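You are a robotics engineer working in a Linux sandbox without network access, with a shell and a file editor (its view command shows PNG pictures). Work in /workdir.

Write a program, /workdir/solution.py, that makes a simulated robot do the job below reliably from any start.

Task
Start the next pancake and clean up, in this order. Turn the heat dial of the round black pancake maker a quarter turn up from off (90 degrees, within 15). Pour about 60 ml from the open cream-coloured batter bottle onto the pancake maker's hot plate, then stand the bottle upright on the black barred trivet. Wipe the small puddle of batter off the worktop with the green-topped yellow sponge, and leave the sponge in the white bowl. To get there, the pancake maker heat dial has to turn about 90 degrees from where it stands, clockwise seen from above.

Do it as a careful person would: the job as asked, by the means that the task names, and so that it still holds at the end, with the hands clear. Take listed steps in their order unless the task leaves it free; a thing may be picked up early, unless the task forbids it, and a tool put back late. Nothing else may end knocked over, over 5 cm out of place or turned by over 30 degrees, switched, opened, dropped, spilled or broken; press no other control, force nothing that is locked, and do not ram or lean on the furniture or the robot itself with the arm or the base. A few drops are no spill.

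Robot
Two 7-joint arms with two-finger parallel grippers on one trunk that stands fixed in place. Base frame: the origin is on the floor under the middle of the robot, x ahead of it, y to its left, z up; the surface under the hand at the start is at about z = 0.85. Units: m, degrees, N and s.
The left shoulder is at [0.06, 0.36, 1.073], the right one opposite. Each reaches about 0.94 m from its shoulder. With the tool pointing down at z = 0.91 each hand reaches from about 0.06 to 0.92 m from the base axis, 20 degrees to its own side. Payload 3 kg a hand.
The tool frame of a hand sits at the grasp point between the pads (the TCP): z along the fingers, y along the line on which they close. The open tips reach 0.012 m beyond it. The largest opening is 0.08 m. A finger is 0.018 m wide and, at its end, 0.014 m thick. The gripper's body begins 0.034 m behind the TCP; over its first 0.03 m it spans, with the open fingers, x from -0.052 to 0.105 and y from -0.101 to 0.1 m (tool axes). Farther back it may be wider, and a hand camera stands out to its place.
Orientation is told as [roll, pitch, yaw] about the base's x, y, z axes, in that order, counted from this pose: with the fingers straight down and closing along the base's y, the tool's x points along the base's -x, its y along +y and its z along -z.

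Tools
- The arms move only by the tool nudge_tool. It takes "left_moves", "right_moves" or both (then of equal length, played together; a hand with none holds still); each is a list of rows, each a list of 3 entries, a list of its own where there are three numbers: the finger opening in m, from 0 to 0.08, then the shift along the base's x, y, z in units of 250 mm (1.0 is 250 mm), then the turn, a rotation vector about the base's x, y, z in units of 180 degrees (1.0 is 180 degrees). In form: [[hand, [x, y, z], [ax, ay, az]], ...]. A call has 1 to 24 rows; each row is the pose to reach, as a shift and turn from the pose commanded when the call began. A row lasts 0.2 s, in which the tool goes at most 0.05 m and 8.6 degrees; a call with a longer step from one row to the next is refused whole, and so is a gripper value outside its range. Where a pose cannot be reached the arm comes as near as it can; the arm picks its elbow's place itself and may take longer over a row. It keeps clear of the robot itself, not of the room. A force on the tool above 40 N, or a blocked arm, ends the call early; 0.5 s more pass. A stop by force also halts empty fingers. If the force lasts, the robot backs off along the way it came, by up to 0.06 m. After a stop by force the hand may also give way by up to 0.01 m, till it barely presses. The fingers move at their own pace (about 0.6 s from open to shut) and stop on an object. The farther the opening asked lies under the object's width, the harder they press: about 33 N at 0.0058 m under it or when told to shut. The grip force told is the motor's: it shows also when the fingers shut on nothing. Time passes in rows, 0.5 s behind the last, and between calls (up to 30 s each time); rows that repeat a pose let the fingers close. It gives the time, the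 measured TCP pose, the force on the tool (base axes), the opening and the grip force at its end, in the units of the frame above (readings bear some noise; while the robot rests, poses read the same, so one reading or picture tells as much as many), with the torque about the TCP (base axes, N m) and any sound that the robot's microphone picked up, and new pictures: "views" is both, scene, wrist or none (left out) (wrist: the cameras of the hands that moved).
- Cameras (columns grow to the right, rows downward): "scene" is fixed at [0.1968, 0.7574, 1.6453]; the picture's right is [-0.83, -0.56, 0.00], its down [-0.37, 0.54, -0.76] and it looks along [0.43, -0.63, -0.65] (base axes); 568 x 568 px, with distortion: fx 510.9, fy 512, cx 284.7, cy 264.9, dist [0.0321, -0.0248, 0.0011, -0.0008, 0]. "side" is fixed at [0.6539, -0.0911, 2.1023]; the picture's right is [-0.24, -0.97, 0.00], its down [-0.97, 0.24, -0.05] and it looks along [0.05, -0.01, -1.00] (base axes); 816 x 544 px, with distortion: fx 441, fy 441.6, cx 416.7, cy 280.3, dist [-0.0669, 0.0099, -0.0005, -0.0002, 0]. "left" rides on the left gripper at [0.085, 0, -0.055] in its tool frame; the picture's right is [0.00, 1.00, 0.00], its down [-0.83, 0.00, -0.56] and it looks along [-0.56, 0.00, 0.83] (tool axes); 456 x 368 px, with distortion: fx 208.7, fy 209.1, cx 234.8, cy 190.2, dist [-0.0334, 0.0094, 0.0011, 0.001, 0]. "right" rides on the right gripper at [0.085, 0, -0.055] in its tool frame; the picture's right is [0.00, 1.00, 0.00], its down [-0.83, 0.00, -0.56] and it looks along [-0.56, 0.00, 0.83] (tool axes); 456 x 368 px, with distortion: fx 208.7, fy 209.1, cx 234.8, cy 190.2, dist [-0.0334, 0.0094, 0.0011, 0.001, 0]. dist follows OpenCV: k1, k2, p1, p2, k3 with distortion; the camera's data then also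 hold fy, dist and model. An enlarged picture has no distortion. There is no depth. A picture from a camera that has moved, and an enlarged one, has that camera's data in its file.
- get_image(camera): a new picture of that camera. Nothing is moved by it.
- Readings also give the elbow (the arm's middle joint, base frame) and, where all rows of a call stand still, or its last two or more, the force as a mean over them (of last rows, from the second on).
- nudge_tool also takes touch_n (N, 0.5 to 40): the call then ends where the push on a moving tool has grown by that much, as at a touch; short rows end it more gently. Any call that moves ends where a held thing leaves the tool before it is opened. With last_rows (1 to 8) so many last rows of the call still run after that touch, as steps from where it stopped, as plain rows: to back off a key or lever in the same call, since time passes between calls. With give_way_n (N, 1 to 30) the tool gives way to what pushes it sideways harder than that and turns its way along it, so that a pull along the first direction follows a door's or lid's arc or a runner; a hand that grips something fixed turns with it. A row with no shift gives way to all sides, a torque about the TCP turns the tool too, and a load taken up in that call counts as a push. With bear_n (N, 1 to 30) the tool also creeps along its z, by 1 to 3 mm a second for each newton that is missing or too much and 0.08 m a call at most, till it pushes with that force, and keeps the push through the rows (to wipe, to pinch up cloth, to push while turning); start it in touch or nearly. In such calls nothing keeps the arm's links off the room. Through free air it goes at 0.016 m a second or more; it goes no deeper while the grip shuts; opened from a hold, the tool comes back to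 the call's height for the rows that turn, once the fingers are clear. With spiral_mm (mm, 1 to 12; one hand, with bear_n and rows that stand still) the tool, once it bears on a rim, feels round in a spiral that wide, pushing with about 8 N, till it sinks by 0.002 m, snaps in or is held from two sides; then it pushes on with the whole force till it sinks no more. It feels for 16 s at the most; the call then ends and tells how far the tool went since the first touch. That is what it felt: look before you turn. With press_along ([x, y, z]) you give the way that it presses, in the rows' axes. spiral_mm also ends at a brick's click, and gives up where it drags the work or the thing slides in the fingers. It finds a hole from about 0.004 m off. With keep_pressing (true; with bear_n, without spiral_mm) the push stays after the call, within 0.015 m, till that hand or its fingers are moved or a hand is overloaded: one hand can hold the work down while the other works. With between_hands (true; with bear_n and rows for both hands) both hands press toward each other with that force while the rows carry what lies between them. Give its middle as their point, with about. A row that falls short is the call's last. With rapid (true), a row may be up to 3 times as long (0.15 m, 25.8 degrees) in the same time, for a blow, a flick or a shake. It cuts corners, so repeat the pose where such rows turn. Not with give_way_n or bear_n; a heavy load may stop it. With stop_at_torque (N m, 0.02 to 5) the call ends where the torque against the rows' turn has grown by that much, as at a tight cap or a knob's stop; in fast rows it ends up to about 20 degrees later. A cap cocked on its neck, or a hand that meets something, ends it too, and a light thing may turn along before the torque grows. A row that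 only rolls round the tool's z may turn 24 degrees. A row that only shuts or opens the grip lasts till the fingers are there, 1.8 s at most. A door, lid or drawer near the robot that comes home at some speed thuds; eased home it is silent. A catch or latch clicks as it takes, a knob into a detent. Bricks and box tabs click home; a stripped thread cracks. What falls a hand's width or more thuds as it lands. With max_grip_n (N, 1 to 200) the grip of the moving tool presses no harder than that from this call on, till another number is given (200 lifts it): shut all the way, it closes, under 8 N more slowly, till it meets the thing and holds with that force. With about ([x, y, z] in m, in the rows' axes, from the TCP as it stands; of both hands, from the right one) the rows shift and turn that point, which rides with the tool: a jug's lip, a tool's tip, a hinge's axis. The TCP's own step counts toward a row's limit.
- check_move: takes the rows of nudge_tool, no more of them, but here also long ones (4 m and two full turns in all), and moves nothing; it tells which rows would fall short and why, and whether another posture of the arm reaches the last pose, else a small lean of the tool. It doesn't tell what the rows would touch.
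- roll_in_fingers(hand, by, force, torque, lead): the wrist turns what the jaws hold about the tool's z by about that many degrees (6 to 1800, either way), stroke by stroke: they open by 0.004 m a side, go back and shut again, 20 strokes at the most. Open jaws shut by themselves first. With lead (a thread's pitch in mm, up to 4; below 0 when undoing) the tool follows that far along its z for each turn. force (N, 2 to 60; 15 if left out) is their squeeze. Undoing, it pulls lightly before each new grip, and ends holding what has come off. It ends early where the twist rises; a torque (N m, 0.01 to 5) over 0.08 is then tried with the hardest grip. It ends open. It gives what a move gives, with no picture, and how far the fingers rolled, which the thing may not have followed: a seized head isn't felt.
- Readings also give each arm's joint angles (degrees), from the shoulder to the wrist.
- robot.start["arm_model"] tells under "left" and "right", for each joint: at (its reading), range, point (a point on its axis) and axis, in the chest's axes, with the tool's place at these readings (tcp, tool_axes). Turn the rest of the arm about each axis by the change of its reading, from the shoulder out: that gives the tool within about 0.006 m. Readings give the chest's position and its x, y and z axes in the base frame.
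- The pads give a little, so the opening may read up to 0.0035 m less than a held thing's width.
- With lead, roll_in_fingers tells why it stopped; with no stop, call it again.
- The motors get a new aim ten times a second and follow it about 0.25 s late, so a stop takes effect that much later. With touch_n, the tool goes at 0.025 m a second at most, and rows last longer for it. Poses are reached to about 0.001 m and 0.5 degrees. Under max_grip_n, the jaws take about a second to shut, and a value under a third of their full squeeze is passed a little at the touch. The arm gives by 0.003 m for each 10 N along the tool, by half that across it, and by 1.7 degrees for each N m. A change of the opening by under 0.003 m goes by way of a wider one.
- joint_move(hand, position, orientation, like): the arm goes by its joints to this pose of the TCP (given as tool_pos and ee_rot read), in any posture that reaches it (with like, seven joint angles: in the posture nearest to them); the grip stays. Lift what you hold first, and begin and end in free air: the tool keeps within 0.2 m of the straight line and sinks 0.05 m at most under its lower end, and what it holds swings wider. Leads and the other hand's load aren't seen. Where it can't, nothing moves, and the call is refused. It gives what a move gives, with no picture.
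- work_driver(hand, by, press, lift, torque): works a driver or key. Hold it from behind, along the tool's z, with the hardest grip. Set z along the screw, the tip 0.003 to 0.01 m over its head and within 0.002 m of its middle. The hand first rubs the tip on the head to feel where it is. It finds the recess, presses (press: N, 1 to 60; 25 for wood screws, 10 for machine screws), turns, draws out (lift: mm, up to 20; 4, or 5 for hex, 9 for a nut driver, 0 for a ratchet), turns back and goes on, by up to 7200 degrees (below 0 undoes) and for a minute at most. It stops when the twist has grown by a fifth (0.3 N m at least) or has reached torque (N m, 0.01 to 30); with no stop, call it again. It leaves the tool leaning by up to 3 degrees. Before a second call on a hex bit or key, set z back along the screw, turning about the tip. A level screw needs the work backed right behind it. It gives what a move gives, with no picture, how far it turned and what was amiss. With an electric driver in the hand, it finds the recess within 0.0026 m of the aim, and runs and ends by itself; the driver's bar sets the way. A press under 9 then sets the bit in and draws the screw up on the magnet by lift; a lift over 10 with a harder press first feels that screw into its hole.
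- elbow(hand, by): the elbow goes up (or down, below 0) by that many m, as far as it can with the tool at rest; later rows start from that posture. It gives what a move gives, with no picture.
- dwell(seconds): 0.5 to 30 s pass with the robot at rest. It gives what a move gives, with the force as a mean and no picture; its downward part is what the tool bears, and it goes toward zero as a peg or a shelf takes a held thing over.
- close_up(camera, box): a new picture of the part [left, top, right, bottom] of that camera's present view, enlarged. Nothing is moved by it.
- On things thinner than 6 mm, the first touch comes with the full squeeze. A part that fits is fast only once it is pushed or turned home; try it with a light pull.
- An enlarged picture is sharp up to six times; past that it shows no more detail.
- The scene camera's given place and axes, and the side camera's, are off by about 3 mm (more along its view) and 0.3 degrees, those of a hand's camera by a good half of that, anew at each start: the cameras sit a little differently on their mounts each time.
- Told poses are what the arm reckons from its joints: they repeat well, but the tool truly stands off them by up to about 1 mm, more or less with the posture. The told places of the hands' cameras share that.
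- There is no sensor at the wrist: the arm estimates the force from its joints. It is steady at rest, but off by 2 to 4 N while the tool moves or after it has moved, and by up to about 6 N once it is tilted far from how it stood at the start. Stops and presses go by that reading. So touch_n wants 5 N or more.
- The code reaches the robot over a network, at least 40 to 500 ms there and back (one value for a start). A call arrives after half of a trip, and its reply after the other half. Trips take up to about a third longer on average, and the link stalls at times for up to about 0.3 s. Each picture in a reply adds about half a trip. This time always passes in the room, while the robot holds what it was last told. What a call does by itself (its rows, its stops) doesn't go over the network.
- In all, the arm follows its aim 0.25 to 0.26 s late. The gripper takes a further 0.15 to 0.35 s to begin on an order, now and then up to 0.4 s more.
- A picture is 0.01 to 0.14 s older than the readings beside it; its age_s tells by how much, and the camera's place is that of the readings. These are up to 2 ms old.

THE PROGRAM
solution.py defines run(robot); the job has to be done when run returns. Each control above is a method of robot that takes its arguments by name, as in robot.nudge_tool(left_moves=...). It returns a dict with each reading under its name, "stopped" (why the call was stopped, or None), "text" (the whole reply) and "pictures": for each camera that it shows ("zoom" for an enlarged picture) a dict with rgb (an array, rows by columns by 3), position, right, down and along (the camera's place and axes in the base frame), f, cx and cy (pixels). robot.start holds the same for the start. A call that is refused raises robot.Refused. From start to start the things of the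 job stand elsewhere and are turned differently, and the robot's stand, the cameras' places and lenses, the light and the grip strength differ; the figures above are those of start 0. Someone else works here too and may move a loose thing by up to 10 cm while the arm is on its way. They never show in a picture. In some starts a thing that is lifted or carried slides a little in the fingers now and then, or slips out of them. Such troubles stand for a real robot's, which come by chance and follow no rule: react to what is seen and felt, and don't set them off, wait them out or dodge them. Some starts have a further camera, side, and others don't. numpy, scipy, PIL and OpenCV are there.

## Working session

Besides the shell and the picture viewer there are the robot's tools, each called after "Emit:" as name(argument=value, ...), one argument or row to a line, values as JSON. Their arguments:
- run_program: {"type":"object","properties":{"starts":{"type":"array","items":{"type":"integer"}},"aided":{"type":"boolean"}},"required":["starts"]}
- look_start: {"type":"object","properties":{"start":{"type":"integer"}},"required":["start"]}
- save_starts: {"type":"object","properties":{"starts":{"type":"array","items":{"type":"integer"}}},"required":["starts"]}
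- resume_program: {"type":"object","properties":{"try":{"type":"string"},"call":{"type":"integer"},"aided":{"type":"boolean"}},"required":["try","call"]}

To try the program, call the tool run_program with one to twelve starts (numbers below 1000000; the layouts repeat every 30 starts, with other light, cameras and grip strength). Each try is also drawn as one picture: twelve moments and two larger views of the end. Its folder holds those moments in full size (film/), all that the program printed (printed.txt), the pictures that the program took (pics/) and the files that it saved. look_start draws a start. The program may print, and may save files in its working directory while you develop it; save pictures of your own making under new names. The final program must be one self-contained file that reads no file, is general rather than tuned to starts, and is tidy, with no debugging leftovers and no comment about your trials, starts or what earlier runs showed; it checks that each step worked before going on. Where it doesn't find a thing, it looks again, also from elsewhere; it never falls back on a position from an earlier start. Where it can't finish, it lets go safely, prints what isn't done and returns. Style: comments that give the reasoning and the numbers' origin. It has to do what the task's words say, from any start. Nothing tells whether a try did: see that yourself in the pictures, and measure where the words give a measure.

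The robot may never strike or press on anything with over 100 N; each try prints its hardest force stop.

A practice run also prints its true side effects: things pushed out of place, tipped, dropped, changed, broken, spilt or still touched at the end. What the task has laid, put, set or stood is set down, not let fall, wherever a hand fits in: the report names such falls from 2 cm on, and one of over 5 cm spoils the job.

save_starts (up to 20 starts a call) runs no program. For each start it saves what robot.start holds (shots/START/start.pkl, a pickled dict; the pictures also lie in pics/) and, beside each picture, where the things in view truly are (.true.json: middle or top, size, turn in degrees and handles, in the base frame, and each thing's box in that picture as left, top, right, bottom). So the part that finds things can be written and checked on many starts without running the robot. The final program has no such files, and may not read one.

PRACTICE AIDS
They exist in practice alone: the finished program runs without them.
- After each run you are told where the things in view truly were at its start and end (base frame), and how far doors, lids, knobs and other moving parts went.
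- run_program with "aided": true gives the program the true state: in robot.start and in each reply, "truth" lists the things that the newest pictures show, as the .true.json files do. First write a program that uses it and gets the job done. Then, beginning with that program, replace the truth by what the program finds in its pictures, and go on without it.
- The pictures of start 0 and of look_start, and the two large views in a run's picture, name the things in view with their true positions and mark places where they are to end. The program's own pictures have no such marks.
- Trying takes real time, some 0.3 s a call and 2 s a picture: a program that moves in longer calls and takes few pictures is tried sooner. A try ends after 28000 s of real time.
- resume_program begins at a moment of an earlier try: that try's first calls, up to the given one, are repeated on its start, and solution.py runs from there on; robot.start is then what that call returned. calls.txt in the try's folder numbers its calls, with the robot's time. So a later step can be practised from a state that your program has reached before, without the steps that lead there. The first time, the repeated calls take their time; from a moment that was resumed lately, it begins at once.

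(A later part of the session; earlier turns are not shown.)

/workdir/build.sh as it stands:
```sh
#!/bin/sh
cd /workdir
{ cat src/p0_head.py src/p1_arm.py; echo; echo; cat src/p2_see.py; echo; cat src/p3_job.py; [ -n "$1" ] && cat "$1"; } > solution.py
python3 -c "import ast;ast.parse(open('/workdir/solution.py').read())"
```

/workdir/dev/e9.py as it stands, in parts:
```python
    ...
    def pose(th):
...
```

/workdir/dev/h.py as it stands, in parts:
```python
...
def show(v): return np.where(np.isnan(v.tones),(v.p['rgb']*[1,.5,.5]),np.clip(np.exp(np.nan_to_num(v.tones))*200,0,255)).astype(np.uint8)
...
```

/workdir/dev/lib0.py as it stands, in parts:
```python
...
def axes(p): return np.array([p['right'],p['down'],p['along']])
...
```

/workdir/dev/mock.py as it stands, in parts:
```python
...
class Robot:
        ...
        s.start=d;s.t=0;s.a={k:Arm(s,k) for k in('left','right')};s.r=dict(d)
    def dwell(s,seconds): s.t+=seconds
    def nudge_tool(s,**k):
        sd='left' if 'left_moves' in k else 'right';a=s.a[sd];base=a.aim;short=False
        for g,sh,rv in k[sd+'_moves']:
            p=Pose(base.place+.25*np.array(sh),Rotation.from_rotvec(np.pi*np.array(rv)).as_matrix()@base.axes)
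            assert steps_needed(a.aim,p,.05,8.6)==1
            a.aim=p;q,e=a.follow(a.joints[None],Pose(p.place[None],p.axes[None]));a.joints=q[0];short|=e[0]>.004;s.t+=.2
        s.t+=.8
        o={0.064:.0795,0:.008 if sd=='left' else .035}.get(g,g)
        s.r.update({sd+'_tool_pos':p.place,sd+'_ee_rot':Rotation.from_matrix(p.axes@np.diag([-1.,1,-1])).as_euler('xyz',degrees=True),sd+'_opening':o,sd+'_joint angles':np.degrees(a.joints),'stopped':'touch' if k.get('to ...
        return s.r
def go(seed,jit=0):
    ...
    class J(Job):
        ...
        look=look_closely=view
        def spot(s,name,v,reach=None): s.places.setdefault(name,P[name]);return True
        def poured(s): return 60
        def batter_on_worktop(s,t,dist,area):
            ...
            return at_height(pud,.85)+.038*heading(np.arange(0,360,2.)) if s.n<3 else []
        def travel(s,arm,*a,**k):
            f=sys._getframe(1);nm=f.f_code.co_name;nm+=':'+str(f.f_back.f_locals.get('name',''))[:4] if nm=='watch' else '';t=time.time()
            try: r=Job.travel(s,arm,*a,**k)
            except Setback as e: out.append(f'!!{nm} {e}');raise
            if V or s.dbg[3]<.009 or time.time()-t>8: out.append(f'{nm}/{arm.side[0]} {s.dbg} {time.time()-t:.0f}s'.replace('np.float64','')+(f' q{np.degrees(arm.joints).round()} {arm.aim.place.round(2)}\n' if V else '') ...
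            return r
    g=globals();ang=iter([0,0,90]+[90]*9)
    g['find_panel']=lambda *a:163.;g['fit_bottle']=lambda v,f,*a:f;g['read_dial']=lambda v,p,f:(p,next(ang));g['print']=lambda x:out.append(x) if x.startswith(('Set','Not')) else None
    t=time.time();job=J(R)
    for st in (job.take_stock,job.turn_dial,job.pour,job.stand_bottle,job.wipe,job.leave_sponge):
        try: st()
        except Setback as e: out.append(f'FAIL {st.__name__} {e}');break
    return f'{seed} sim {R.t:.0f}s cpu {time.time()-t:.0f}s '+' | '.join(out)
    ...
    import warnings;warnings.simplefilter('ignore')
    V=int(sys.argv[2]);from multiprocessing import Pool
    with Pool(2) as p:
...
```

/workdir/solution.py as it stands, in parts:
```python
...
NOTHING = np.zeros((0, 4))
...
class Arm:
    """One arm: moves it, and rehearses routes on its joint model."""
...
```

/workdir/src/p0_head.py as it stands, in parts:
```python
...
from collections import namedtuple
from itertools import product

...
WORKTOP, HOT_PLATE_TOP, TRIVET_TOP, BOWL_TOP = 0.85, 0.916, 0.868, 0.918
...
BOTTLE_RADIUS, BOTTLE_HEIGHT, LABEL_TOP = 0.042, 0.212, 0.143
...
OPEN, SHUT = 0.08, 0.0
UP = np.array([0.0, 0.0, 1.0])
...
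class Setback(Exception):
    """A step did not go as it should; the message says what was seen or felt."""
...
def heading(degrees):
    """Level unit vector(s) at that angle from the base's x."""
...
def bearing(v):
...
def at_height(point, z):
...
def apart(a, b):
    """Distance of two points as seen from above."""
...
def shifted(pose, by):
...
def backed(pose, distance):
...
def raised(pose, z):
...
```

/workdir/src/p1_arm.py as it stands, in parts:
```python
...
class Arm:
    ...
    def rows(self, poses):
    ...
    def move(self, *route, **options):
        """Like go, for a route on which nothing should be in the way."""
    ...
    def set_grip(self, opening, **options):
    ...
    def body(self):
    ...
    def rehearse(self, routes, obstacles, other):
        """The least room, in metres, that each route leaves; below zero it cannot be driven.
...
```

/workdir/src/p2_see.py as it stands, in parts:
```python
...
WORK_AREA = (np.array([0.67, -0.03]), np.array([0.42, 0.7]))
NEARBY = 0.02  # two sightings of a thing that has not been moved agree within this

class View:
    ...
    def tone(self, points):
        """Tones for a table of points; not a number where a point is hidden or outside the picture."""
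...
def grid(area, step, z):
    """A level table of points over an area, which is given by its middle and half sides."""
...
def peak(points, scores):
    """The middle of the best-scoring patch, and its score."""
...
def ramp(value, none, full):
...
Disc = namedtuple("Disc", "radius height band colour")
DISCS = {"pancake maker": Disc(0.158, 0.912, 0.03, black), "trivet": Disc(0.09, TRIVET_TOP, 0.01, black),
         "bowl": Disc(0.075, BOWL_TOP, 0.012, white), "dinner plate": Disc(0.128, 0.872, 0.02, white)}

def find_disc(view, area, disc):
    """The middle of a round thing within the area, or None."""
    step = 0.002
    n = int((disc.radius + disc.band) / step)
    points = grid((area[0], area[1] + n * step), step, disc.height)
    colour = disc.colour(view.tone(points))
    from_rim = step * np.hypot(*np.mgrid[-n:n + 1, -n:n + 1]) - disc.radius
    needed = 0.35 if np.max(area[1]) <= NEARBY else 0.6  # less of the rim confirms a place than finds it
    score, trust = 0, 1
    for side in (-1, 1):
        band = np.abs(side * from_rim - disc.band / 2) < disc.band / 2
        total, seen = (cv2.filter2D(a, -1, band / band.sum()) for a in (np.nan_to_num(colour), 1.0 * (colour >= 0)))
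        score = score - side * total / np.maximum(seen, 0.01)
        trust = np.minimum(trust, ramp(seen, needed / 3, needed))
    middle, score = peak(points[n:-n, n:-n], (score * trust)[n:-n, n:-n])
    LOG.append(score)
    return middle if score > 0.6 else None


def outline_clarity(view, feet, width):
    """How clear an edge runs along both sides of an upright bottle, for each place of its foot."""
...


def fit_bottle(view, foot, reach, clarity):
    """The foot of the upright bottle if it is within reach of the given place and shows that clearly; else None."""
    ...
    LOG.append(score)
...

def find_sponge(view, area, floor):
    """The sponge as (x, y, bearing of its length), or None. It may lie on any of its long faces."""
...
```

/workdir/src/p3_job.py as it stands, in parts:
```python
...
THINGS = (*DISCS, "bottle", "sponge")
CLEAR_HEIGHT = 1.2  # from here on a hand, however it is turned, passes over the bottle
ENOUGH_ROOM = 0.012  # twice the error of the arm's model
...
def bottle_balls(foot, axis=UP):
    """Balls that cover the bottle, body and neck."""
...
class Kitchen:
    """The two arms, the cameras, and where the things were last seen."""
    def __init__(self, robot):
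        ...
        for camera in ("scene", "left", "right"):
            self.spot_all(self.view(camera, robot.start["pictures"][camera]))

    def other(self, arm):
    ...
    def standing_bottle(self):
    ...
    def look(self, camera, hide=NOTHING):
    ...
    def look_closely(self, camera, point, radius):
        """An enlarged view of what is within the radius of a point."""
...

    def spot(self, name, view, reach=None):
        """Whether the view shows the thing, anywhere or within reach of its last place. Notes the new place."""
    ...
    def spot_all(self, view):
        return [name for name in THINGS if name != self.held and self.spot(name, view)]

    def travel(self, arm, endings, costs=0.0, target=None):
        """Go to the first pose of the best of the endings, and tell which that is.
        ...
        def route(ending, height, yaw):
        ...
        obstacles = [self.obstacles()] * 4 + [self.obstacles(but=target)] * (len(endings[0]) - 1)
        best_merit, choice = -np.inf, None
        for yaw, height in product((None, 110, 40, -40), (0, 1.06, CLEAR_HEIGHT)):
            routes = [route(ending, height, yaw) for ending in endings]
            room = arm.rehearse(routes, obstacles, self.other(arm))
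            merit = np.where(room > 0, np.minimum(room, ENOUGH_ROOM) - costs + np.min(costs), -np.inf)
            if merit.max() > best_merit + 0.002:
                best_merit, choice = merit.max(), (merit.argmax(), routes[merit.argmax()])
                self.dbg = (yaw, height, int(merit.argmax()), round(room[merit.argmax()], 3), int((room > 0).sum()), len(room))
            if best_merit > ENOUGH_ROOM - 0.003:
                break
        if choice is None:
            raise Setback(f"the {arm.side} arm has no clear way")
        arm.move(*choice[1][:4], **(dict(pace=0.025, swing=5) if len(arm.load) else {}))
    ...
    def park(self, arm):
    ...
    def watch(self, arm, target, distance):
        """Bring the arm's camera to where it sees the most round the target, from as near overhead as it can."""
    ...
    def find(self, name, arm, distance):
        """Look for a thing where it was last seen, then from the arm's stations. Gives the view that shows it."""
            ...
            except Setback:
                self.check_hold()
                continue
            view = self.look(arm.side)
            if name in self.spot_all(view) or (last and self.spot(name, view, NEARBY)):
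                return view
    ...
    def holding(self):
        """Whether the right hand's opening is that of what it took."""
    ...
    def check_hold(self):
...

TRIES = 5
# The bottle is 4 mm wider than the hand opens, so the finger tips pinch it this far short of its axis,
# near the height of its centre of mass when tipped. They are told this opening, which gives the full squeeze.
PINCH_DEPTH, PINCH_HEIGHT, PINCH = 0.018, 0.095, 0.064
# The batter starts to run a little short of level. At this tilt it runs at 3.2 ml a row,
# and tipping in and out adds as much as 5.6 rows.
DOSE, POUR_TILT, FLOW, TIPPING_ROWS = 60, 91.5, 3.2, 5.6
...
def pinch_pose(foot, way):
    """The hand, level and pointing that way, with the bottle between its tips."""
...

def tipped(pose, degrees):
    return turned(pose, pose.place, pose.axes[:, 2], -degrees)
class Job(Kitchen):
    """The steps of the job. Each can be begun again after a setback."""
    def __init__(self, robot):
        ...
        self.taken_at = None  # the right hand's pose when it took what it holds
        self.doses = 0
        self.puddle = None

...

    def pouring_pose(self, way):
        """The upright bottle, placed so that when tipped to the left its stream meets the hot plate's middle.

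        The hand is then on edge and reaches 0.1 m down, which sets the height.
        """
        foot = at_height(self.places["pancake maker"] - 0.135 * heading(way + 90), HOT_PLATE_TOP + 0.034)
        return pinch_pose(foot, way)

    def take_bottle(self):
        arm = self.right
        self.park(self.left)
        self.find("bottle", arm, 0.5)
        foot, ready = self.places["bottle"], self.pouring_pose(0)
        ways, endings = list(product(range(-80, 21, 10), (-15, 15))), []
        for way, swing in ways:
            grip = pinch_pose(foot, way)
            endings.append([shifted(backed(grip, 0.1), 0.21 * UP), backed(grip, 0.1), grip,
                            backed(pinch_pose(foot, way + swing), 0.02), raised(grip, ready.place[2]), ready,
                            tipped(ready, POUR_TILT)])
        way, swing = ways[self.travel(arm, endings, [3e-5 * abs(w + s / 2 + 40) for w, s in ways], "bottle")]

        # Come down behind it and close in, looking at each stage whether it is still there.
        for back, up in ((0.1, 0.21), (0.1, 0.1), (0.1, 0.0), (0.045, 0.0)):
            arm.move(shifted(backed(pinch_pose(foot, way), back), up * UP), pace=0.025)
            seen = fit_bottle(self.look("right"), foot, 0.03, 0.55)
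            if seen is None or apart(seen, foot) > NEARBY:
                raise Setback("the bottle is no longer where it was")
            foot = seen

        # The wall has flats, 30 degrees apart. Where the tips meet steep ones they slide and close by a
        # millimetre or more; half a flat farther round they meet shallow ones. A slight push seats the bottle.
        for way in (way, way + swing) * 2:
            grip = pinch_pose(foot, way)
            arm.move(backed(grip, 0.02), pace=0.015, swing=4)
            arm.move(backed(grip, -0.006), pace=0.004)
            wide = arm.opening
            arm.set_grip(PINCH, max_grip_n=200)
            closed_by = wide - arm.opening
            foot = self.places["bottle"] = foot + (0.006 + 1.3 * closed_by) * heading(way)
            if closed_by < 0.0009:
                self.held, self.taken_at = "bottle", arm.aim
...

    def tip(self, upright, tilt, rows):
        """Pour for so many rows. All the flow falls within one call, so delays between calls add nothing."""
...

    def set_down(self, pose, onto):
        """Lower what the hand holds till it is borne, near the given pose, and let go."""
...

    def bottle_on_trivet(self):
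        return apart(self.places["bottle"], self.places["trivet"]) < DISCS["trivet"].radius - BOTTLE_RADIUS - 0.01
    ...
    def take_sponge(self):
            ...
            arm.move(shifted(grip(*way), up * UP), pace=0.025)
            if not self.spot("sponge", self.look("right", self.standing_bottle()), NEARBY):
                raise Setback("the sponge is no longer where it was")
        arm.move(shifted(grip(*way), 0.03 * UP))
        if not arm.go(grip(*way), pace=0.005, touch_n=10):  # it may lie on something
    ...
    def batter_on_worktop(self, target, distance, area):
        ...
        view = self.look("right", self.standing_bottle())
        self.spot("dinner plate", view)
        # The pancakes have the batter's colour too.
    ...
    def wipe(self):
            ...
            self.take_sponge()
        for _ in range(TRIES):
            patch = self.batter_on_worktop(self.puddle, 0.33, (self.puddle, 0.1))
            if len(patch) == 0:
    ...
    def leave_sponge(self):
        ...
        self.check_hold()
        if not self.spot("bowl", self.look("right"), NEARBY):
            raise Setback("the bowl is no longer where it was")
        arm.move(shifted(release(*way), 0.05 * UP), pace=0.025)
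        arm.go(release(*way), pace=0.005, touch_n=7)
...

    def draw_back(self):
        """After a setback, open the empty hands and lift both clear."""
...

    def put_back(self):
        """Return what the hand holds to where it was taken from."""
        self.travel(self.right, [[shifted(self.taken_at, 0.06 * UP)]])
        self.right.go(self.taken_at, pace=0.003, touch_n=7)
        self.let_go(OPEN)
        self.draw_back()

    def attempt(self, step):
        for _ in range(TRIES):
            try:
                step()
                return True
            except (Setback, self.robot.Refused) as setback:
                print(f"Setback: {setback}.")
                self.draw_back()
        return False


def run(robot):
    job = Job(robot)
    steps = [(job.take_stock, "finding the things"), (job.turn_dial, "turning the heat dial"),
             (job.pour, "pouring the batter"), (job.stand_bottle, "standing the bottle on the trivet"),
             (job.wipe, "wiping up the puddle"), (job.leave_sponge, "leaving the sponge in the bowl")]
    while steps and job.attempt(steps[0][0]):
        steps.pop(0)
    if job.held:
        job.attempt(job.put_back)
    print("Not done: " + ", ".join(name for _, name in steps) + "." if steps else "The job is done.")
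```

```bash
cd /workdir && cat dev/s1.py; cat dev/h.py; cat dev/common.py
```

```text
import sys,re,glob,json,warnings;warnings.simplefilter('ignore')
sys.path.insert(0,'/workdir/dev')
for f in ('p0_head','p1_arm','p2_see'): exec(open(f'/workdir/src/{f}.py').read())
def pic(f):
    p=json.load(open(f[:-3]+'json'));p['rgb']=cv2.imread(f)[...,::-1].copy();return p
def tool(p):
    C=np.array([p['right'],p['down'],p['along']]).T;s,c=np.sin(np.radians(34)),np.cos(np.radians(34))
    R=C@np.array([[0,1,0],[-c,0,-s],[-s,0,c]]);return Pose(np.array(p['position'])-R@CAMERA_PLACE,R)
def hand(t):
    f=FINGER_BALLS+[0,.04,0,0];h=np.vstack([HAND_BALLS,f,f*[1,-1,1,1]]);return np.c_[t.place+h[:,:3]@t.axes.T,h[:,3]]
if __name__=='__main__':
  ims=[];lab=[]
  for d in sorted(glob.glob('/workdir/runs/01[67]_*')):
    L=[l for l in open(d+'/trace.txt') if ' rel' in l];F=sorted(glob.glob(d+'/pics/*right.png'));assert len(L)==len(F)
    p=pic(F[0]);cast=View(p,hand(tool(p))).cast;o=[];last=None
    for l,f in zip(L,F):
        v=eval(l.split('rel')[1].split(' yaw')[0]);op=float(l.split(' o')[1][:6]) if not l.startswith('open') else 0
        if l[:4] in('carr','back') and op>.072 and (last is None or abs(v[0]-last)>1.5):
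            last=v[0];p=pic(f);t=tool(p);V=View(p,hand(t),cast)
            dz,dd=np.mgrid[-.08:.011:.002,-.004:.016:.001]
            feet=t.place+(dd+.018)[...,None]*t.axes[:,2]+(dz-.095)[...,None]*UP
            s=np.max([outline_clarity(V,feet+k*t.axes[:,1],.0015) for k in(-.002,0,.002)],0).max(1)
            o.append('%d:%d(%.2f/%.2f)'%(v[0]-11,dz[s.argmax(),0]*1e3,s.max(),s[-10:].max()))
            if v[0]<0 and len(ims)<5 or len(ims)==0: ims.append(p['rgb']);lab.append(int(v[0]-11))
    print(d[-11:],' '.join(o))
  from common import sheet
  sheet(ims,3,(456,368),'/tmp/a.png',lab)
import sys,time,types,glob,os
sys.path.insert(0,'/workdir/dev')
from common import *
for f in ('p0_head','p1_arm','p2_see'): exec(open(f'/workdir/src/{f}.py').read())
def arms(start):
    r=types.SimpleNamespace(start=start);return Arm(r,'left'),Arm(r,'right')
def V(run,s,tag,extra=None):
    p=Q(run,s,tag);L,A=arms(Q(run,s,'start'));L.joints,A.joints,L.opening,A.opening=p['jl'],p['jr'],p['ol'],p['orr']
    B=[L.body(),A.body()]
    if extra is not None: B.append(extra(p))
    v=View(p,np.vstack(B));v.p=p;v.T=p['T'];return v
def bottle_of(p):
    c=np.array(p['T']['batter bottle']['centre'])
    return np.array([(*c[:2],c[2]-.106+h,r) for h,r in [(h,.045) for h in np.linspace(.015,.16,6)]+[(.2,.024)]])
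def sponge_of(p):
    P,R=p['tr'];return np.array([(*(P+R@[x,y,.008]),.024) for x in(-.03,0,.03) for y in(-.015,.015)])
def show(v): return np.where(np.isnan(v.tones),(v.p['rgb']*[1,.5,.5]),np.clip(np.exp(np.nan_to_num(v.tones))*200,0,255)).astype(np.uint8)
def true_of(T,n):
    if n=='pancake maker': return np.array(T[n]['centre'])+.023*heading(-17)
    if n=='dinner plate': return np.array(T['pancake maker']['centre'])+[.096,-.395,0]
    return np.array(T[{'bowl':'cereal bowl','bottle':'batter bottle'}.get(n,n)]['centre'])
def fm(c,t,n=2):
    l=' '.join('%.2f'%x for x in np.ravel(LOG));LOG.clear()
    return ('   none  ' if c is None else ' '.join('%4d'%x for x in ((c[:n]-t[:n])*1000).round()))+' '+l
import pickle,json,glob,numpy as np,cv2
def load(s):
    d=pickle.load(open(f'/workdir/shots/{s}/start.pkl','rb'))
    T={}
    for f in glob.glob(f'/workdir/shots/{s}/pics/*.true.json'):
        for t in json.load(open(f))['things']: T[t['name']]=t
    return d,T
def sheet(ims,cols,size,path,labels=None):
    w,h=size
    rows=(len(ims)+cols-1)//cols
    S=np.zeros((rows*h,cols*w,3),np.uint8)
    for i,im in enumerate(ims):
        k=min(w/im.shape[1],h/im.shape[0])
        im=cv2.resize(im,None,fx=k,fy=k,interpolation=cv2.INTER_AREA if k<1 else cv2.INTER_CUBIC)[:h,:w].copy()
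        if labels: cv2.putText(im,str(labels[i]),(4,18),0,0.6,(255,0,0),2)
        S[i//cols*h:i//cols*h+im.shape[0],i%cols*w:i%cols*w+im.shape[1]]=im
    cv2.imwrite(path,S[...,::-1])
def K(p): return np.array([[p['f'],0,p['cx']],[0,p.get('fy',p['f']),p['cy']],[0,0,1.]])
def axes(p): return np.array([p['right'],p['down'],p['along']])
def rays(p,uv):
    uv=np.array(uv,float).reshape(-1,1,2)
    n=cv2.undistortPoints(uv,K(p),np.array(p.get('dist',np.zeros(5)),float)).reshape(-1,2)
    d=np.c_[n,np.ones(len(n))]@axes(p)
    return d/np.linalg.norm(d,axis=1)[:,None]
def proj(p,X):
    c=(np.array(X,float).reshape(-1,3)-p['position'])@axes(p).T
    return cv2.projectPoints(c,np.zeros(3),np.zeros(3),K(p),np.array(p.get('dist',np.zeros(5)),float))[0].reshape(-1,2)
def tri(obs):
    A=np.zeros((3,3));b=np.zeros(3)
    for p,uv in obs:
        d=rays(p,uv)[0];M=np.eye(3)-np.outer(d,d);A+=M;b+=M@p['position']
    return np.linalg.solve(A,b)
def P(run,n): return pickle.load(open(glob.glob(f'/workdir/runs/{run:03d}_*')[0]+f'/x_{n}.pkl','rb'))
def Q(run,s,n): return pickle.load(open(f'/workdir/runs/{run:03d}_start{s}/x_{n}.pkl','rb'))
def gam(im,g=0.5): return (255*(im/255.)**g).astype(np.uint8)
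```

```bash
cd /workdir && cp -r src /tmp/src_before && python3 - <<'EOF'
import re
def sub(path, old, new):
    s=open(path).read(); assert s.count(old)==1,(path,old[:60],s.count(old)); open(path,'w').write(s.replace(old,new))
def between(path, a, b, new):
    s=open(path).read(); i=s.index(a); j=s.index(b,i) if b else len(s); open(path,'w').write(s[:i]+new+s[j:])
P='src/p2_see.py'
sub(P,'NEARBY = 0.02  # two','NEARBY = 0.025  # two')
between(P,'def find_disc(','def outline_clarity','''def find_disc(view, area, disc, share):
    """The likeliest middle of a round thing within the area, and its score. That share of its rim should show."""
    step = 0.002
    n = int((disc.radius + disc.band) / step)
    points = grid((area[0], area[1] + n * step), step, disc.height)
    colour = disc.colour(view.tone(points))
    from_rim = step * np.hypot(*np.mgrid[-n:n + 1, -n:n + 1]) - disc.radius
    score, trust = 0, 1
    for side in (-1, 1):
        band = np.abs(side * from_rim - disc.band / 2) < disc.band / 2
        total, seen = (cv2.filter2D(a, -1, band / band.sum()) for a in (np.nan_to_num(colour), 1.0 * (colour >= 0)))
        score = score - side * total / np.maximum(seen, 0.01)
        trust = np.minimum(trust, ramp(seen, share / 3, share))
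    return peak(points[n:-n, n:-n], (score * trust)[n:-n, n:-n])


''')
between(P,'def fit_bottle(','def find_sponge','''def fit_bottle(view, foot, reach):
    """The likeliest foot of the upright bottle within reach of the given place, and how clearly it shows."""
    pixel = np.linalg.norm(view.eye - foot - BOTTLE_HEIGHT / 2 * UP) / view.focal[0]
    feet = grid((foot, reach), 0.001, foot[2])
    return peak(feet, outline_clarity(view, feet, max(0.0015, 2 * pixel)))


def find_bottle(view, area, floor):
    """The foot of the upright bottle, found by the dim inside of its mouth and proved by its outline; or None."""
    mouth, score = find_disc(view, area, Disc(0.018, floor + BOTTLE_HEIGHT, 0.016, dim_cream), 0.6)
    foot = at_height(mouth, floor)
    return foot if (score + fit_bottle(view, foot, 0.006)[1]) / 2 > 0.62 else None


def bottle_sag(view, foot):
    """How far the bottle in the hand hangs below the place where its foot should be."""
    sags = np.arange(-0.01, 0.08, 0.002)
    feet = grid((foot, 0.008), 0.002, foot[2]).reshape(-1, 3) - sags[:, None, None] * UP
    return sags[outline_clarity(view, feet, 0.0015).max(1).argmax()]


''')
P='src/p3_job.py'
between(P,'    def spot(self, name','    def travel(','''    def locate(self, name, view, area, proof):
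        if name not in DISCS:
            return (find_bottle if name == "bottle" else find_sponge)(view, area, self.floors[name])
        place, score = find_disc(view, area, DISCS[name], proof)
        return place if score > proof else None

    def spot(self, view, names=THINGS):
        """Note where the view shows those things, and tell which of them it shows."""
        found = {name: self.locate(name, view, WORK_AREA, 0.6) for name in names if name != self.held}
        found = {name: place for name, place in found.items() if place is not None}
        self.places.update(found)
        return found

    def confirm(self, name, view):
        """The thing's place if it is still where it was, else None. That takes less proof than to find it."""
        place = self.locate(name, view, (self.places[name], 0.12), 0.35)
        return place if place is not None and apart(place, self.places[name]) < NEARBY else None

    def check_place(self, name, view):
        place = self.confirm(name, view)
        if place is None:
            raise Setback(f"the {name} is no longer where it was")
        self.places[name] = place

''')
between(P,'        best_merit, choice = -np.inf, None','        if choice is None:','''        best_merit, choice = -np.inf, None
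        for yaw, height in product((None, 110, 40, -40), (0.93, 1.06, CLEAR_HEIGHT)):
            routes = [route(ending, height, yaw) for ending in endings]
            room = arm.rehearse(routes, obstacles, self.other(arm))
            merit = np.where(room > 0, np.minimum(room, ENOUGH_ROOM) - costs + np.min(costs), -np.inf)
            for i in np.argsort(-merit)[:6]:
                if merit[i] > best_merit + 0.002 and arm.reaches(routes[i]):
                    best_merit, choice = merit[i], (i, routes[i])
                    self.dbg = (yaw, height, int(i), round(room[i], 3), int((room > 0).sum()), len(room))
            if best_merit > ENOUGH_ROOM - 0.003:
                break
''')
sub(P,'if name in self.spot_all(view) or (last and self.spot(name, view, NEARBY)):','if name in self.spot(view) or (last and self.confirm(name, view) is not None):')
s=open(P).read().replace('self.spot_all(','self.spot(');open(P,'w').write(s)
sub(P,'TRIES = 5\n','TRIES = 10\n')
sub(P,'PINCH_DEPTH, PINCH_HEIGHT, PINCH = 0.018, 0.095, 0.064\n','''PINCH_DEPTH, PINCH_HEIGHT, PINCH = 0.018, 0.095, 0.064
CARRY_HEIGHT = HOT_PLATE_TOP + 0.129  # the pouring hand is on edge and reaches 0.1 m down
''')
sub(P,'''        self.doses = 0
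''','''        self.bottle_home = None  # where the bottle stood at first: a free spot to put it down on
        self.firm_opening = None  # the hand's opening before the bottle was lifted
        self.doses = 0
''')
between(P,'    def pouring_pose(','    def tip(','''    def pouring_pose(self, way):
        """The upright bottle, placed so that when tipped to the left its stream meets the hot plate's middle."""
        return raised(pinch_pose(self.places["pancake maker"] - 0.135 * heading(way + 90), way), CARRY_HEIGHT)

    def take_bottle(self):
        arm = self.right
        self.park(self.left)
        self.find("bottle", arm, 0.5)
        foot, ready = self.places["bottle"], self.pouring_pose(0)
        ways, endings = list(product(range(-80, 21, 10), (-1, 1))), []
        for way, side in ways:
            grip = pinch_pose(foot, way)
            endings.append([shifted(backed(grip, 0.1), 0.21 * UP), backed(grip, 0.1), grip,
                            backed(pinch_pose(foot, way + 15 * side), 0.02), freed(grip), raised(grip, CARRY_HEIGHT),
                            ready, tipped(ready, POUR_TILT)])
        way, side = ways[self.travel(arm, endings, [3e-5 * abs(w + 7 * s + 40) for w, s in ways], "bottle")]

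        # Come down behind it and close in, looking at each stage whether it is still there.
        self.check_place("bottle", self.look("right"))
        foot = self.places["bottle"]
        for back, up in ((0.1, 0.1), (0.1, 0.0), (0.045, 0.0)):
            arm.move(shifted(backed(pinch_pose(foot, way), back), up * UP), pace=0.025)
            seen, clarity = fit_bottle(self.look("right"), foot, 0.035)
            if clarity < 0.55 or apart(seen, foot) > NEARBY:
                raise Setback("the bottle is no longer where it was")
            foot = seen
        if self.bottle_home is None:
            self.bottle_home = foot
        self.pinch_bottle(foot, way, side)
        self.held, self.firm_opening = "bottle", arm.opening
        arm.load = bottle_balls(np.array([-PINCH_HEIGHT, 0, PINCH_DEPTH]), np.array([1, 0, 0]))
        arm.move(shifted(arm.aim, 0.01 * UP), pace=0.004)  # a poor hold fails here, where that does no harm
        self.check_hold()
        arm.move(raised(arm.aim, CARRY_HEIGHT), pace=0.015)
        self.check_pinch()

    def pinch_bottle(self, foot, way, side):
        """Get a firm hold of the bottle, turning the hand to that side if need be.

        The wall has flats, 30 degrees apart. Where the tips meet steep ones they slide and close by a millimetre
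        or more. That turns the bottle to a quarter of a flat from a good hold, one way or the other; if they
        close by much more, it is half a flat off. A slight push seats the bottle between the tips.
        """
        arm, swing = self.right, 0.0
        for push, allowed, step in [(0.005, 0.0009, 5), (0.003, 0.0009, -7.5), (0.003, 0.0009, 5),
                                    (0.003, 0.002, -7.5), (0.003, 0.003, 0)]:
            grip = pinch_pose(foot, way + side * swing)
            arm.move(backed(grip, 0.02), pace=0.015, swing=4)
            arm.move(backed(grip, -push), pace=0.004)
            wide = arm.opening
            arm.set_grip(PINCH, max_grip_n=200)
            closed_by = wide - arm.opening
            foot = self.places["bottle"] = foot + (push + 1.3 * closed_by) * grip.axes[:, 2]
            if closed_by < allowed:
                return
            arm.set_grip(OPEN)
            arm.move(backed(arm.aim, 0.015))
            swing += step if closed_by < 0.007 else np.copysign(15, 7 - swing)
        raise Setback("the fingers get no firm hold of the bottle")

    def check_pinch(self):
        """The tips can bear little sliding, so a bottle that has begun to slide is put down and taken anew."""
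        arm = self.right
        self.check_hold()
        if arm.opening < self.firm_opening - 0.0008:
            raise Setback("the bottle has slid toward the finger tips")
        foot = arm.pose.place + PINCH_DEPTH * arm.pose.axes[:, 2] - PINCH_HEIGHT * UP
        if bottle_sag(self.look("right"), foot) > 0.012:
            raise Setback("the bottle has slid down between the fingers")

''')
sub(P,'''        self.check_hold()
        if not self.spot("pancake maker", self.look("left"), NEARBY):
            raise Setback("the pancake maker is no longer where it was")
''','''        self.check_pinch()
        self.check_place("pancake maker", self.look("left"))
''')
between(P,'    def set_down(','    def bottle_on_trivet','''    def carry_bottle_over(self, foot, target=None):
        """Bring the bottle above that place, turning it least. Gives the pose in which it will stand there."""
        swings = np.arange(-120, 121, 10)
        downs = [pinch_pose(foot, bearing(self.right.aim.axes[:, 2]) + swing) for swing in swings]
        endings = [[raised(down, CARRY_HEIGHT), down, freed(down), raised(freed(down), CLEAR_HEIGHT)] for down in downs]
        return downs[self.travel(self.right, endings, 3e-5 * abs(swings), target)]

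    def set_bottle_down(self, down):
        arm = self.right
        arm.go(shifted(down, 0.02 * UP), pace=0.005, touch_n=7)  # it touches sooner if it has slid
        if arm.go(shifted(down, -0.008 * UP), pace=0.003, touch_n=7):
            raise Setback("nothing bears the bottle")
        self.let_go(OPEN)
        self.places["bottle"] = down.place + PINCH_DEPTH * down.axes[:, 2] - PINCH_HEIGHT * UP
        self.floors["bottle"] = self.places["bottle"][2]
        # A tilted bottle jams between the open fingers. Stroking it down as they go back frees it without a drag.
        away = freed(arm.aim)
        arm.move(backed(away, -0.05), pace=0.004)
        arm.move(away, pace=0.01)
        arm.move(raised(away, CLEAR_HEIGHT))

    def let_go(self, opening):
        self.right.set_grip(opening, max_grip_n=200)
        self.held, self.right.load = None, NOTHING

    def stand_bottle(self):
        arm = self.right
        if self.held == "bottle":
            self.check_pinch()
            self.park(self.left)
        else:
            self.find("trivet", arm, 0.5)
            self.find("bottle", arm, 0.5)
            if self.bottle_on_trivet():
                return
            self.take_bottle()
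        trivet = self.places["trivet"]
        down = self.carry_bottle_over(trivet, "trivet")
        self.check_hold()

        # The bottle hides the trivet from the hand that holds it, so another camera has to look.
        if self.confirm("trivet", self.look_closely("scene", trivet, 0.22)) is None:
            self.watch(self.left, trivet, 0.75)
            if self.confirm("trivet", self.look_closely("left", trivet, 0.22)) is None:
                raise Setback("the trivet is no longer where it was")
            self.park(self.left)
        self.set_bottle_down(down)
        self.find("bottle", arm, 0.5)
        if not self.bottle_on_trivet():
            raise Setback("the bottle does not stand wholly on the trivet")
        print("The bottle stands on the trivet.")

''')
sub(P,'''def tipped(pose, degrees):''','''def freed(pose):
    """Where the hand goes from a bottle that it has let go of."""
    return shifted(backed(pose, 0.06), -0.02 * UP)


def tipped(pose, degrees):''')
sub(P,'''            if not self.spot("sponge", self.look("right", self.standing_bottle()), NEARBY):
                raise Setback("the sponge is no longer where it was")
''','''            self.check_place("sponge", self.look("right", self.standing_bottle()))
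''')
sub(P,'self.spot("dinner plate", view)','self.spot(view, ["dinner plate"])')
sub(P,'''        if not self.spot("bowl", self.look("right"), NEARBY):
            raise Setback("the bowl is no longer where it was")
''','''        self.check_place("bowl", self.look("right"))
''')
sub(P,'''        for _ in range(TRIES):
            patch =''','''        for _ in range(4):
            patch =''')
between(P,'    def draw_back(',None,'''    def put_back(self):
        """Return what the hand holds to where it was taken from."""
        if self.held == "bottle":
            self.set_bottle_down(self.carry_bottle_over(self.bottle_home))
        elif self.held == "sponge":
            self.travel(self.right, [[shifted(self.taken_at, 0.06 * UP)]])
            self.right.go(self.taken_at, pace=0.005, touch_n=7)
            self.let_go(OPEN)
            self.draw_back(self.right)

    def draw_back(self, arm):
        if arm.aim.place[2] < CARRY_HEIGHT:
            arm.go(backed(arm.aim, 0.025), pace=0.01)
        if not len(arm.load):
            arm.grip = OPEN
        self.park(arm)

    def recover(self):
        """After a setback, the bottle is put down, empty hands open, and both arms draw back as far as they can."""
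        if not self.holding():
            self.let_go(OPEN)
        self.left.set_grip(max(self.left.grip, 0.03))
        with suppress(Setback, self.robot.Refused):
            self.draw_back(self.left)
        with suppress(Setback, self.robot.Refused):
            self.put_back() if self.held == "bottle" else self.draw_back(self.right)

    def attempt(self, step):
        for _ in range(TRIES):
            try:
                step()
                return True
            except (Setback, self.robot.Refused) as setback:
                print(f"Setback: {setback}.")
                self.recover()
        return False


def run(robot):
    job = Job(robot)
    steps = [(job.take_stock, "finding the things"), (job.turn_dial, "turning the heat dial"),
             (job.pour, "pouring the batter"), (job.stand_bottle, "standing the bottle on the trivet"),
             (job.wipe, "wiping up the puddle"), (job.leave_sponge, "leaving the sponge in the bowl")]
    while steps and job.attempt(steps[0][0]):
        steps.pop(0)
    job.attempt(job.put_back)
    print("Not done: " + ", ".join(name for _, name in steps) + "." if steps else "The job is done.")
''')
sub('src/p0_head.py','from itertools import product','from contextlib import suppress\nfrom itertools import product')
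# mock
sub('dev/mock.py',"    def dwell(s,seconds): s.t+=seconds\n","    def dwell(s,seconds): s.t+=seconds\n    def check_move(s,**k): return {'text':''}\n")
sub('dev/mock.py',"        def spot(s,name,v,reach=None): s.places.setdefault(name,P[name]);return True\n","        def locate(s,name,*a): return s.places.get(name,P[name])\n")
sub('dev/mock.py',"g['fit_bottle']=lambda v,f,*a:f;","g['fit_bottle']=lambda v,f,*a:(f,1);sg=iter(([0,.03,0,0,.03] if SLIDE else [])+[0]*99);g['bottle_sag']=lambda *a:next(sg);")
sub('dev/mock.py',"""        try: st()
        except Setback as e: out.append(f'FAIL {st.__name__} {e}');break""","""        if not job.attempt(st): out.append(f'FAIL {st.__name__}');break""")
sub('dev/mock.py',"V=int(sys.argv[2]);","V=int(sys.argv[2]);SLIDE=int(sys.argv[4]);TRIES=3;")
sub('dev/mock.py',"if x.startswith(('Set','Not'))","if x.startswith(('Set','Not')) and 'slid down' not in x")
sub('dev/mock.py',"p.place[2]<.96","p.place[2]<.958")
EOF
cat > dev/trace.py <<'EOF'


import sys as _sys, pickle as _pickle, builtins as _b
np.set_printoptions(precision=4, suppress=True, linewidth=200)
def _wrap():
    st = {'f': None, 'n': 0}
    def log(*a):
        if st['f'] is None: st['f'] = open('trace.txt', 'w')
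        _b.print(*a, file=st['f'], flush=True)
    def pr(*a): _b.print(*a); log('>>', *a)
    globals()['print'] = pr
    tr, lo, vw, re_ = Kitchen.travel, Kitchen.locate, Kitchen.view, Arm.reaches
    def travel(s, arm, *a, **k):
        nm = _sys._getframe(1).f_code.co_name
        try: r = tr(s, arm, *a, **k)
        except Setback as e:
            log(f"  travel {nm}/{arm.side[0]} FAILED {e} q{np.degrees(arm.joints).round()}"); raise
        log(f"  travel {nm}/{arm.side[0]} {[float(x) if x is not None else x for x in getattr(s, 'dbg', ())]} q{np.degrees(arm.joints).round()} {arm.pose.place}")
        return r
    def reaches(s, route):
        r = re_(s, route)
        if not r: log("  NOT REACHED", s.side, s.robot.check_move(**s.rows(s.steps(route, 0.16, 29)[:24]))["text"][:400].replace('\n', ' '))
        return r
    def locate(s, name, view, area, proof):
        del LOG[:]
        r = lo(s, name, view, area, proof)
        if r is not None or proof < .5: log(f"    locate {name} {proof} {r} {np.round(np.hstack(LOG),3) if LOG else ''}")
        return r
    def view(s, camera, picture, hide=NOTHING):
        st['n'] += 1
        _pickle.dump(dict(p={k: v for k, v in picture.items() if k != 'rgb'}, png=cv2.imencode('.png', picture['rgb'])[1], balls=np.vstack([s.left.body(), s.right.body(), hide]), cast=s.casts.get(camera), places=dict(s.places), pose=tuple(s.right.pose), opening=s.right.opening, held=s.held), open(f"v{st['n']:03d}.pkl", 'wb'))
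        f = _sys._getframe(2); log(f"   view {st['n']} {camera} {f.f_code.co_name} {f.f_back.f_code.co_name}")
        return vw(s, camera, picture, hide)
    def read(s, reply, _r=Arm.read):
        _r(s, reply)
        if 'pictures' in reply and reply.get('t', 0) > 0:
            extra = [l for l in reply['text'].splitlines() if any(w in l for w in ('heard', 'leant', 'reach', 'left the'))]
            log(f"      t{reply['t']:.1f} {s.side[0]} {s.pose.place} F{s.force.round(1)} o{s.opening:.4f} {reply['stopped'] or ''} {extra or ''}")
    Kitchen.travel, Kitchen.locate, Kitchen.view, Arm.read, Arm.reaches = travel, locate, view, read, reaches
    pk = peak
    def peak_(*a):
        r = pk(*a); LOG.append(r[1]); return r
    globals()['peak'] = peak_
    for nm in ('read_dial', 'find_panel', 'fit_bottle', 'bottle_sag'):
        def mk(f, nm):
            def g(*a):
                n = len(LOG); r = f(*a)
                if nm != 'fit_bottle' or a[2] > 0.01: log(f"    {nm} {r} {np.round(np.hstack(LOG[n:] + [[]]),3)}")
                return r
            return g
        globals()[nm] = mk(globals()[nm], nm)
    fb = find_batter
    def g(*a):
        r = fb(*a); log(f"    batter {len(r)*0.04:.1f} cm2 {r.mean(0) if len(r) else ''}"); return r
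    globals()['find_batter'] = g
LOG = []
_wrap()
EOF
time OMP_NUM_THREADS=1 OPENBLAS_NUM_THREADS=1 python3 dev/mock.py "range(30)" 0 0 1
```

```text
0 sim 281s cpu 15s leave_sponge/r (None, 0.93, 17, (0.006), 15, 35) 3s
1 sim 291s cpu 11s 
2 sim 280s cpu 10s 
3 sim 279s cpu 15s leave_sponge/r (None, 0.93, 17, (0.006), 14, 35) 3s
4 sim 279s cpu 12s leave_sponge/r (None, 0.93, 10, (0.007), 24, 35) 3s
5 sim 283s cpu 12s leave_sponge/r (None, 0.93, 15, (0.006), 18, 35) 3s
6 sim 283s cpu 10s 
7 sim 281s cpu 12s leave_sponge/r (None, 0.93, 15, (0.006), 19, 35) 3s
8 sim 282s cpu 16s stroke_over/r (None, 0.93, 6, (0.007), 1, 12) 2s
9 sim 281s cpu 17s leave_sponge/r (None, 0.93, 17, (0.006), 16, 35) 4s
10 sim 286s cpu 16s 
11 sim 282s cpu 22s leave_sponge/r (None, 0.93, 22, (0.003), 9, 35) 5s
12 sim 286s cpu 22s 
13 sim 280s cpu 15s 
14 sim 279s cpu 13s 
15 sim 279s cpu 15s 
16 sim 288s cpu 14s 
17 sim 282s cpu 18s 
18 sim 279s cpu 20s 
19 sim 277s cpu 19s stroke_over/r (None, 0.93, 6, (0.007), 1, 12) 4s
20 sim 291s cpu 12s 
21 sim 280s cpu 13s 
22 sim 286s cpu 18s leave_sponge/r (None, 0.93, 15, (0.006), 21, 35) 4s
23 sim 282s cpu 19s 
24 sim 285s cpu 20s leave_sponge/r (None, 0.93, 22, (0.003), 10, 35) 5s
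25 sim 283s cpu 16s 
26 sim 292s cpu 17s 
27 sim 287s cpu 16s 
28 sim 284s cpu 11s 
29 sim 303s cpu 29s !!take_bottle the right arm has no clear way | Setback: the right arm has no clear way. | leave_sponge/r (None, 0.93, 19, (0.006), 18, 35) 4s
real	4m9.965s
user	7m13.679s
sys	0m38.583s
```

```bash
cd /workdir && ./build.sh dev/trace.py
```

```text
(no output)
```

Emit:
run_program(
  starts=[0,1,8,11,9,13],
)

```text
start 0: the program ran to its end; ended at 525 s after 863 calls; force stops 0; side effects: sponge was laid on the spill, not wiped over it; picture: runs/018_start0/film.png
truly, at the start (base frame, m): pancake maker heat dial middle [0.506, 0.342, 0.894], turned to 0.0 degrees (shut 0.0, open 180.0); batter bottle middle [0.541, 0.017, 0.956], turned -113.0 degrees; pancake maker middle [0.659, 0.295, 0.883], turned 163.0 degrees; trivet middle [0.447, -0.428, 0.859], turned 113.0 degrees; sponge middle [0.447, -0.233, 0.866]; cereal bowl middle [0.909, -0.358, 0.884], turned 102.0 degrees; pancake middle [0.756, -0.1, 0.86]; dinner plate middle [0.755, -0.1, 0.861], turned 180.0 degrees
truly, at the end (base frame, m): pancake maker heat dial middle [0.505, 0.342, 0.894], turned to 90.8 degrees (shut 0.0, open 180.0); batter bottle middle [0.541, 0.017, 0.956], turned -113.0 degrees; pancake maker middle [0.659, 0.295, 0.883], turned 163.0 degrees; trivet middle [0.447, -0.428, 0.859], turned 113.0 degrees; sponge middle [0.447, -0.233, 0.866]; cereal bowl middle [0.909, -0.358, 0.884], turned 102.0 degrees
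truly, parts that move: pancake maker heat dial turns from 0 (shut) to 180 (open) degrees: 0 at the start, 0 to 90.9 on the way, 90.8 at the end
The heat dial stands at 92 degrees.
Setback: the right arm has no clear way.
Setback: the right arm has no clear way.
Setback: the right arm has no clear way.
Setback: the right arm has no clear way.
Setback: the right arm has no clear way.
Setback: the right arm has no clear way.
Setback: the right arm has no clear way.
Setback: the right arm has no clear way.
Setback: the right arm has no clear way.
Setback: the right arm has no clear way.
Not done: pouring the batter, standing the bottle on the trivet, wiping up the puddle, leaving the sponge in the bowl.

start 1: the program ran to its end; ended at 650 s after 1099 calls; force stops 0; side effects: sponge was laid on the spill, not wiped over it; picture: runs/018_start1/film.png
truly, at the start (base frame, m): pancake maker heat dial middle [0.506, 0.391, 0.894], turned to 0.0 degrees (shut 0.0, open 180.0); batter bottle middle [0.403, -0.02, 0.956], turned -77.0 degrees; pancake maker middle [0.659, 0.345, 0.883], turned 163.0 degrees; trivet middle [0.434, -0.347, 0.859], turned 176.0 degrees; sponge middle [0.784, -0.237, 0.866]; cereal bowl middle [0.766, -0.441, 0.884], turned 74.0 degrees
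truly, at the end (base frame, m): pancake maker heat dial middle [0.506, 0.391, 0.894], turned to 90.3 degrees (shut 0.0, open 180.0); batter bottle middle [0.403, -0.02, 0.956], turned -77.0 degrees; pancake maker middle [0.659, 0.345, 0.883], turned 163.0 degrees; trivet middle [0.434, -0.347, 0.859], turned 176.0 degrees; sponge middle [0.784, -0.237, 0.866]; cereal bowl middle [0.766, -0.441, 0.884], turned 74.0 degrees
truly, parts that move: pancake maker heat dial turns from 0 (shut) to 180 (open) degrees: 0 at the start, 0 to 90.5 on the way, 90.3 at the end
The heat dial stands at 90 degrees.
Setback: the right arm has no clear way.
Setback: the right arm has no clear way.
Setback: the right arm has no clear way.
Setback: the right arm has no clear way.
Setback: the right arm has no clear way.
Setback: the right arm has no clear way.
Setback: the right arm has no clear way.
Setback: the right arm has no clear way.
Setback: the right arm has no clear way.
Setback: the right arm has no clear way.
Not done: pouring the batter, standing the bottle on the trivet, wiping up the puddle, leaving the sponge in the bowl.

start 8: the program ran to its end; ended at 441 s after 1583 calls; force stops 0; side effects: sponge was laid on the spill, not wiped over it; picture: runs/018_start8/film.png
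truly, at the start (base frame, m): pancake maker heat dial middle [0.606, 0.291, 0.894], turned to 0.0 degrees (shut 0.0, open 180.0); batter bottle middle [0.482, -0.083, 0.956], turned -86.0 degrees; pancake maker middle [0.759, 0.245, 0.883], turned 163.0 degrees; trivet middle [0.56, -0.35, 0.859], turned 180.0 degrees; sponge middle [0.69, -0.25, 0.866]; cereal bowl middle [0.83, -0.503, 0.884], turned 167.0 degrees
truly, at the end (base frame, m): pancake maker heat dial middle [0.606, 0.291, 0.894], turned to 89.4 degrees (shut 0.0, open 180.0); batter bottle middle [0.482, -0.083, 0.956], turned -86.0 degrees; pancake maker middle [0.759, 0.245, 0.883], turned 163.0 degrees; trivet middle [0.56, -0.35, 0.859], turned 180.0 degrees; sponge middle [0.69, -0.25, 0.866]; cereal bowl middle [0.83, -0.503, 0.884], turned 167.0 degrees
truly, parts that move: pancake maker heat dial turns from 0 (shut) to 180 (open) degrees: 0 at the start, 0 to 89.4 on the way, 89.4 at the end
The heat dial stands at 89 degrees.
Setback: the right arm has no clear way.
Setback: the right arm has no clear way.
Setback: the right arm has no clear way.
Setback: the right arm has no clear way.
Setback: the right arm has no clear way.
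Setback: the right arm has no clear way.
Setback: the right arm has no clear way.
Setback: the right arm has no clear way.
Setback: the right arm has no clear way.
Setback: the right arm has no clear way.
Not done: pouring the batter, standing the bottle on the trivet, wiping up the puddle, leaving the sponge in the bowl.

start 11: the program ran to its end; ended at 400 s after 1239 calls; force stops 0; side effects: sponge was laid on the spill, not wiped over it; picture: runs/018_start11/film.png
truly, at the start (base frame, m): pancake maker heat dial middle [0.606, 0.342, 0.894], turned to 0.0 degrees (shut 0.0, open 180.0); batter bottle middle [0.522, -0.029, 0.956], turned 9.0 degrees; pancake maker middle [0.759, 0.295, 0.883], turned 163.0 degrees; trivet middle [0.585, -0.484, 0.859], turned -94.0 degrees; sponge middle [0.603, -0.259, 0.866]; cereal bowl middle [0.93, -0.419, 0.884], turned -151.0 degrees
truly, at the end (base frame, m): pancake maker heat dial middle [0.606, 0.342, 0.894], turned to 89.1 degrees (shut 0.0, open 180.0); batter bottle middle [0.522, -0.029, 0.956], turned 9.0 degrees; pancake maker middle [0.759, 0.295, 0.883], turned 163.0 degrees; trivet middle [0.585, -0.484, 0.859], turned -94.0 degrees; sponge middle [0.603, -0.259, 0.866]; cereal bowl middle [0.93, -0.419, 0.884], turned -151.0 degrees
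truly, parts that move: pancake maker heat dial turns from 0 (shut) to 180 (open) degrees: 0 at the start, 0 to 89.1 on the way, 89.1 at the end
The heat dial stands at 88 degrees.
Setback: the right arm has no clear way.
Setback: the right arm has no clear way.
Setback: the right arm has no clear way.
Setback: the right arm has no clear way.
Setback: the right arm has no clear way.
Setback: the right arm has no clear way.
Setback: the right arm has no clear way.
Setback: the right arm has no clear way.
Setback: the right arm has no clear way.
Setback: the right arm has no clear way.
Not done: pouring the batter, standing the bottle on the trivet, wiping up the puddle, leaving the sponge in the bowl.

start 9: the program ran to its end; ended at 395 s after 1103 calls; force stops 0; side effects: sponge was laid on the spill, not wiped over it; picture: runs/018_start9/film.png
truly, at the start (base frame, m): pancake maker heat dial middle [0.556, 0.341, 0.894], turned to 0.0 degrees (shut 0.0, open 180.0); batter bottle middle [0.472, 0.009, 0.956], turned 134.0 degrees; pancake maker middle [0.709, 0.295, 0.883], turned 163.0 degrees; trivet middle [0.507, -0.45, 0.859], turned 105.0 degrees; sponge middle [0.504, -0.238, 0.866]; cereal bowl middle [0.908, -0.429, 0.884], turned 82.0 degrees; pancake middle [0.806, -0.1, 0.86]; dinner plate middle [0.805, -0.1, 0.861], turned 180.0 degrees
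truly, at the end (base frame, m): pancake maker heat dial middle [0.556, 0.341, 0.894], turned to 88.9 degrees (shut 0.0, open 180.0); batter bottle middle [0.472, 0.009, 0.956], turned 134.0 degrees; pancake maker middle [0.709, 0.294, 0.883], turned 163.0 degrees; trivet middle [0.507, -0.45, 0.859], turned 105.0 degrees; sponge middle [0.504, -0.238, 0.866]; cereal bowl middle [0.908, -0.429, 0.884], turned 82.0 degrees
truly, parts that move: pancake maker heat dial turns from 0 (shut) to 180 (open) degrees: 0 at the start, 0 to 88.9 on the way, 88.9 at the end
The heat dial stands at 88 degrees.
Setback: the right arm has no clear way.
Setback: the right arm has no clear way.
Setback: the right arm has no clear way.
Setback: the right arm has no clear way.
Setback: the right arm has no clear way.
Setback: the right arm has no clear way.
Setback: the right arm has no clear way.
Setback: the right arm has no clear way.
Setback: the right arm has no clear way.
Setback: the right arm has no clear way.
Not done: pouring the batter, standing the bottle on the trivet, wiping up the puddle, leaving the sponge in the bowl.

start 13: the program ran to its end; ended at 395 s after 1463 calls; force stops 0; side effects: sponge was laid on the spill, not wiped over it; picture: runs/018_start13/film.png
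truly, at the start (base frame, m): pancake maker heat dial middle [0.456, 0.441, 0.894], turned to 0.0 degrees (shut 0.0, open 180.0); batter bottle middle [0.353, -0.119, 0.956], turned 39.0 degrees; pancake maker middle [0.609, 0.395, 0.883], turned 163.0 degrees; trivet middle [0.418, -0.335, 0.859], turned -32.0 degrees; sponge middle [0.54, -0.1, 0.866]; cereal bowl middle [0.765, -0.251, 0.884], turned -34.0 degrees; pancake middle [0.706, 0.0, 0.86]; dinner plate middle [0.705, 0.0, 0.861], turned 180.0 degrees
truly, at the end (base frame, m): pancake maker heat dial middle [0.456, 0.441, 0.894], turned to 90.1 degrees (shut 0.0, open 180.0); batter bottle middle [0.353, -0.119, 0.956], turned 39.0 degrees; pancake maker middle [0.609, 0.395, 0.883], turned 163.0 degrees; trivet middle [0.418, -0.335, 0.859], turned -32.0 degrees; sponge middle [0.54, -0.1, 0.866]; cereal bowl middle [0.765, -0.251, 0.884], turned -34.0 degrees
truly, parts that move: pancake maker heat dial turns from 0 (shut) to 180 (open) degrees: 0 at the start, 0 to 90.1 on the way, 90.1 at the end
The heat dial stands at 90 degrees.
Setback: the right arm has no clear way.
Setback: the right arm has no clear way.
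Setback: the right arm has no clear way.
Setback: the right arm has no clear way.
Setback: the right arm has no clear way.
Setback: the right arm has no clear way.
Setback: the right arm has no clear way.
Setback: the right arm has no clear way.
Setback: the right arm has no clear way.
Setback: the right arm has no clear way.
Not done: pouring the batter, standing the bottle on the trivet, wiping up the puddle, leaving the sponge in the bowl.
```

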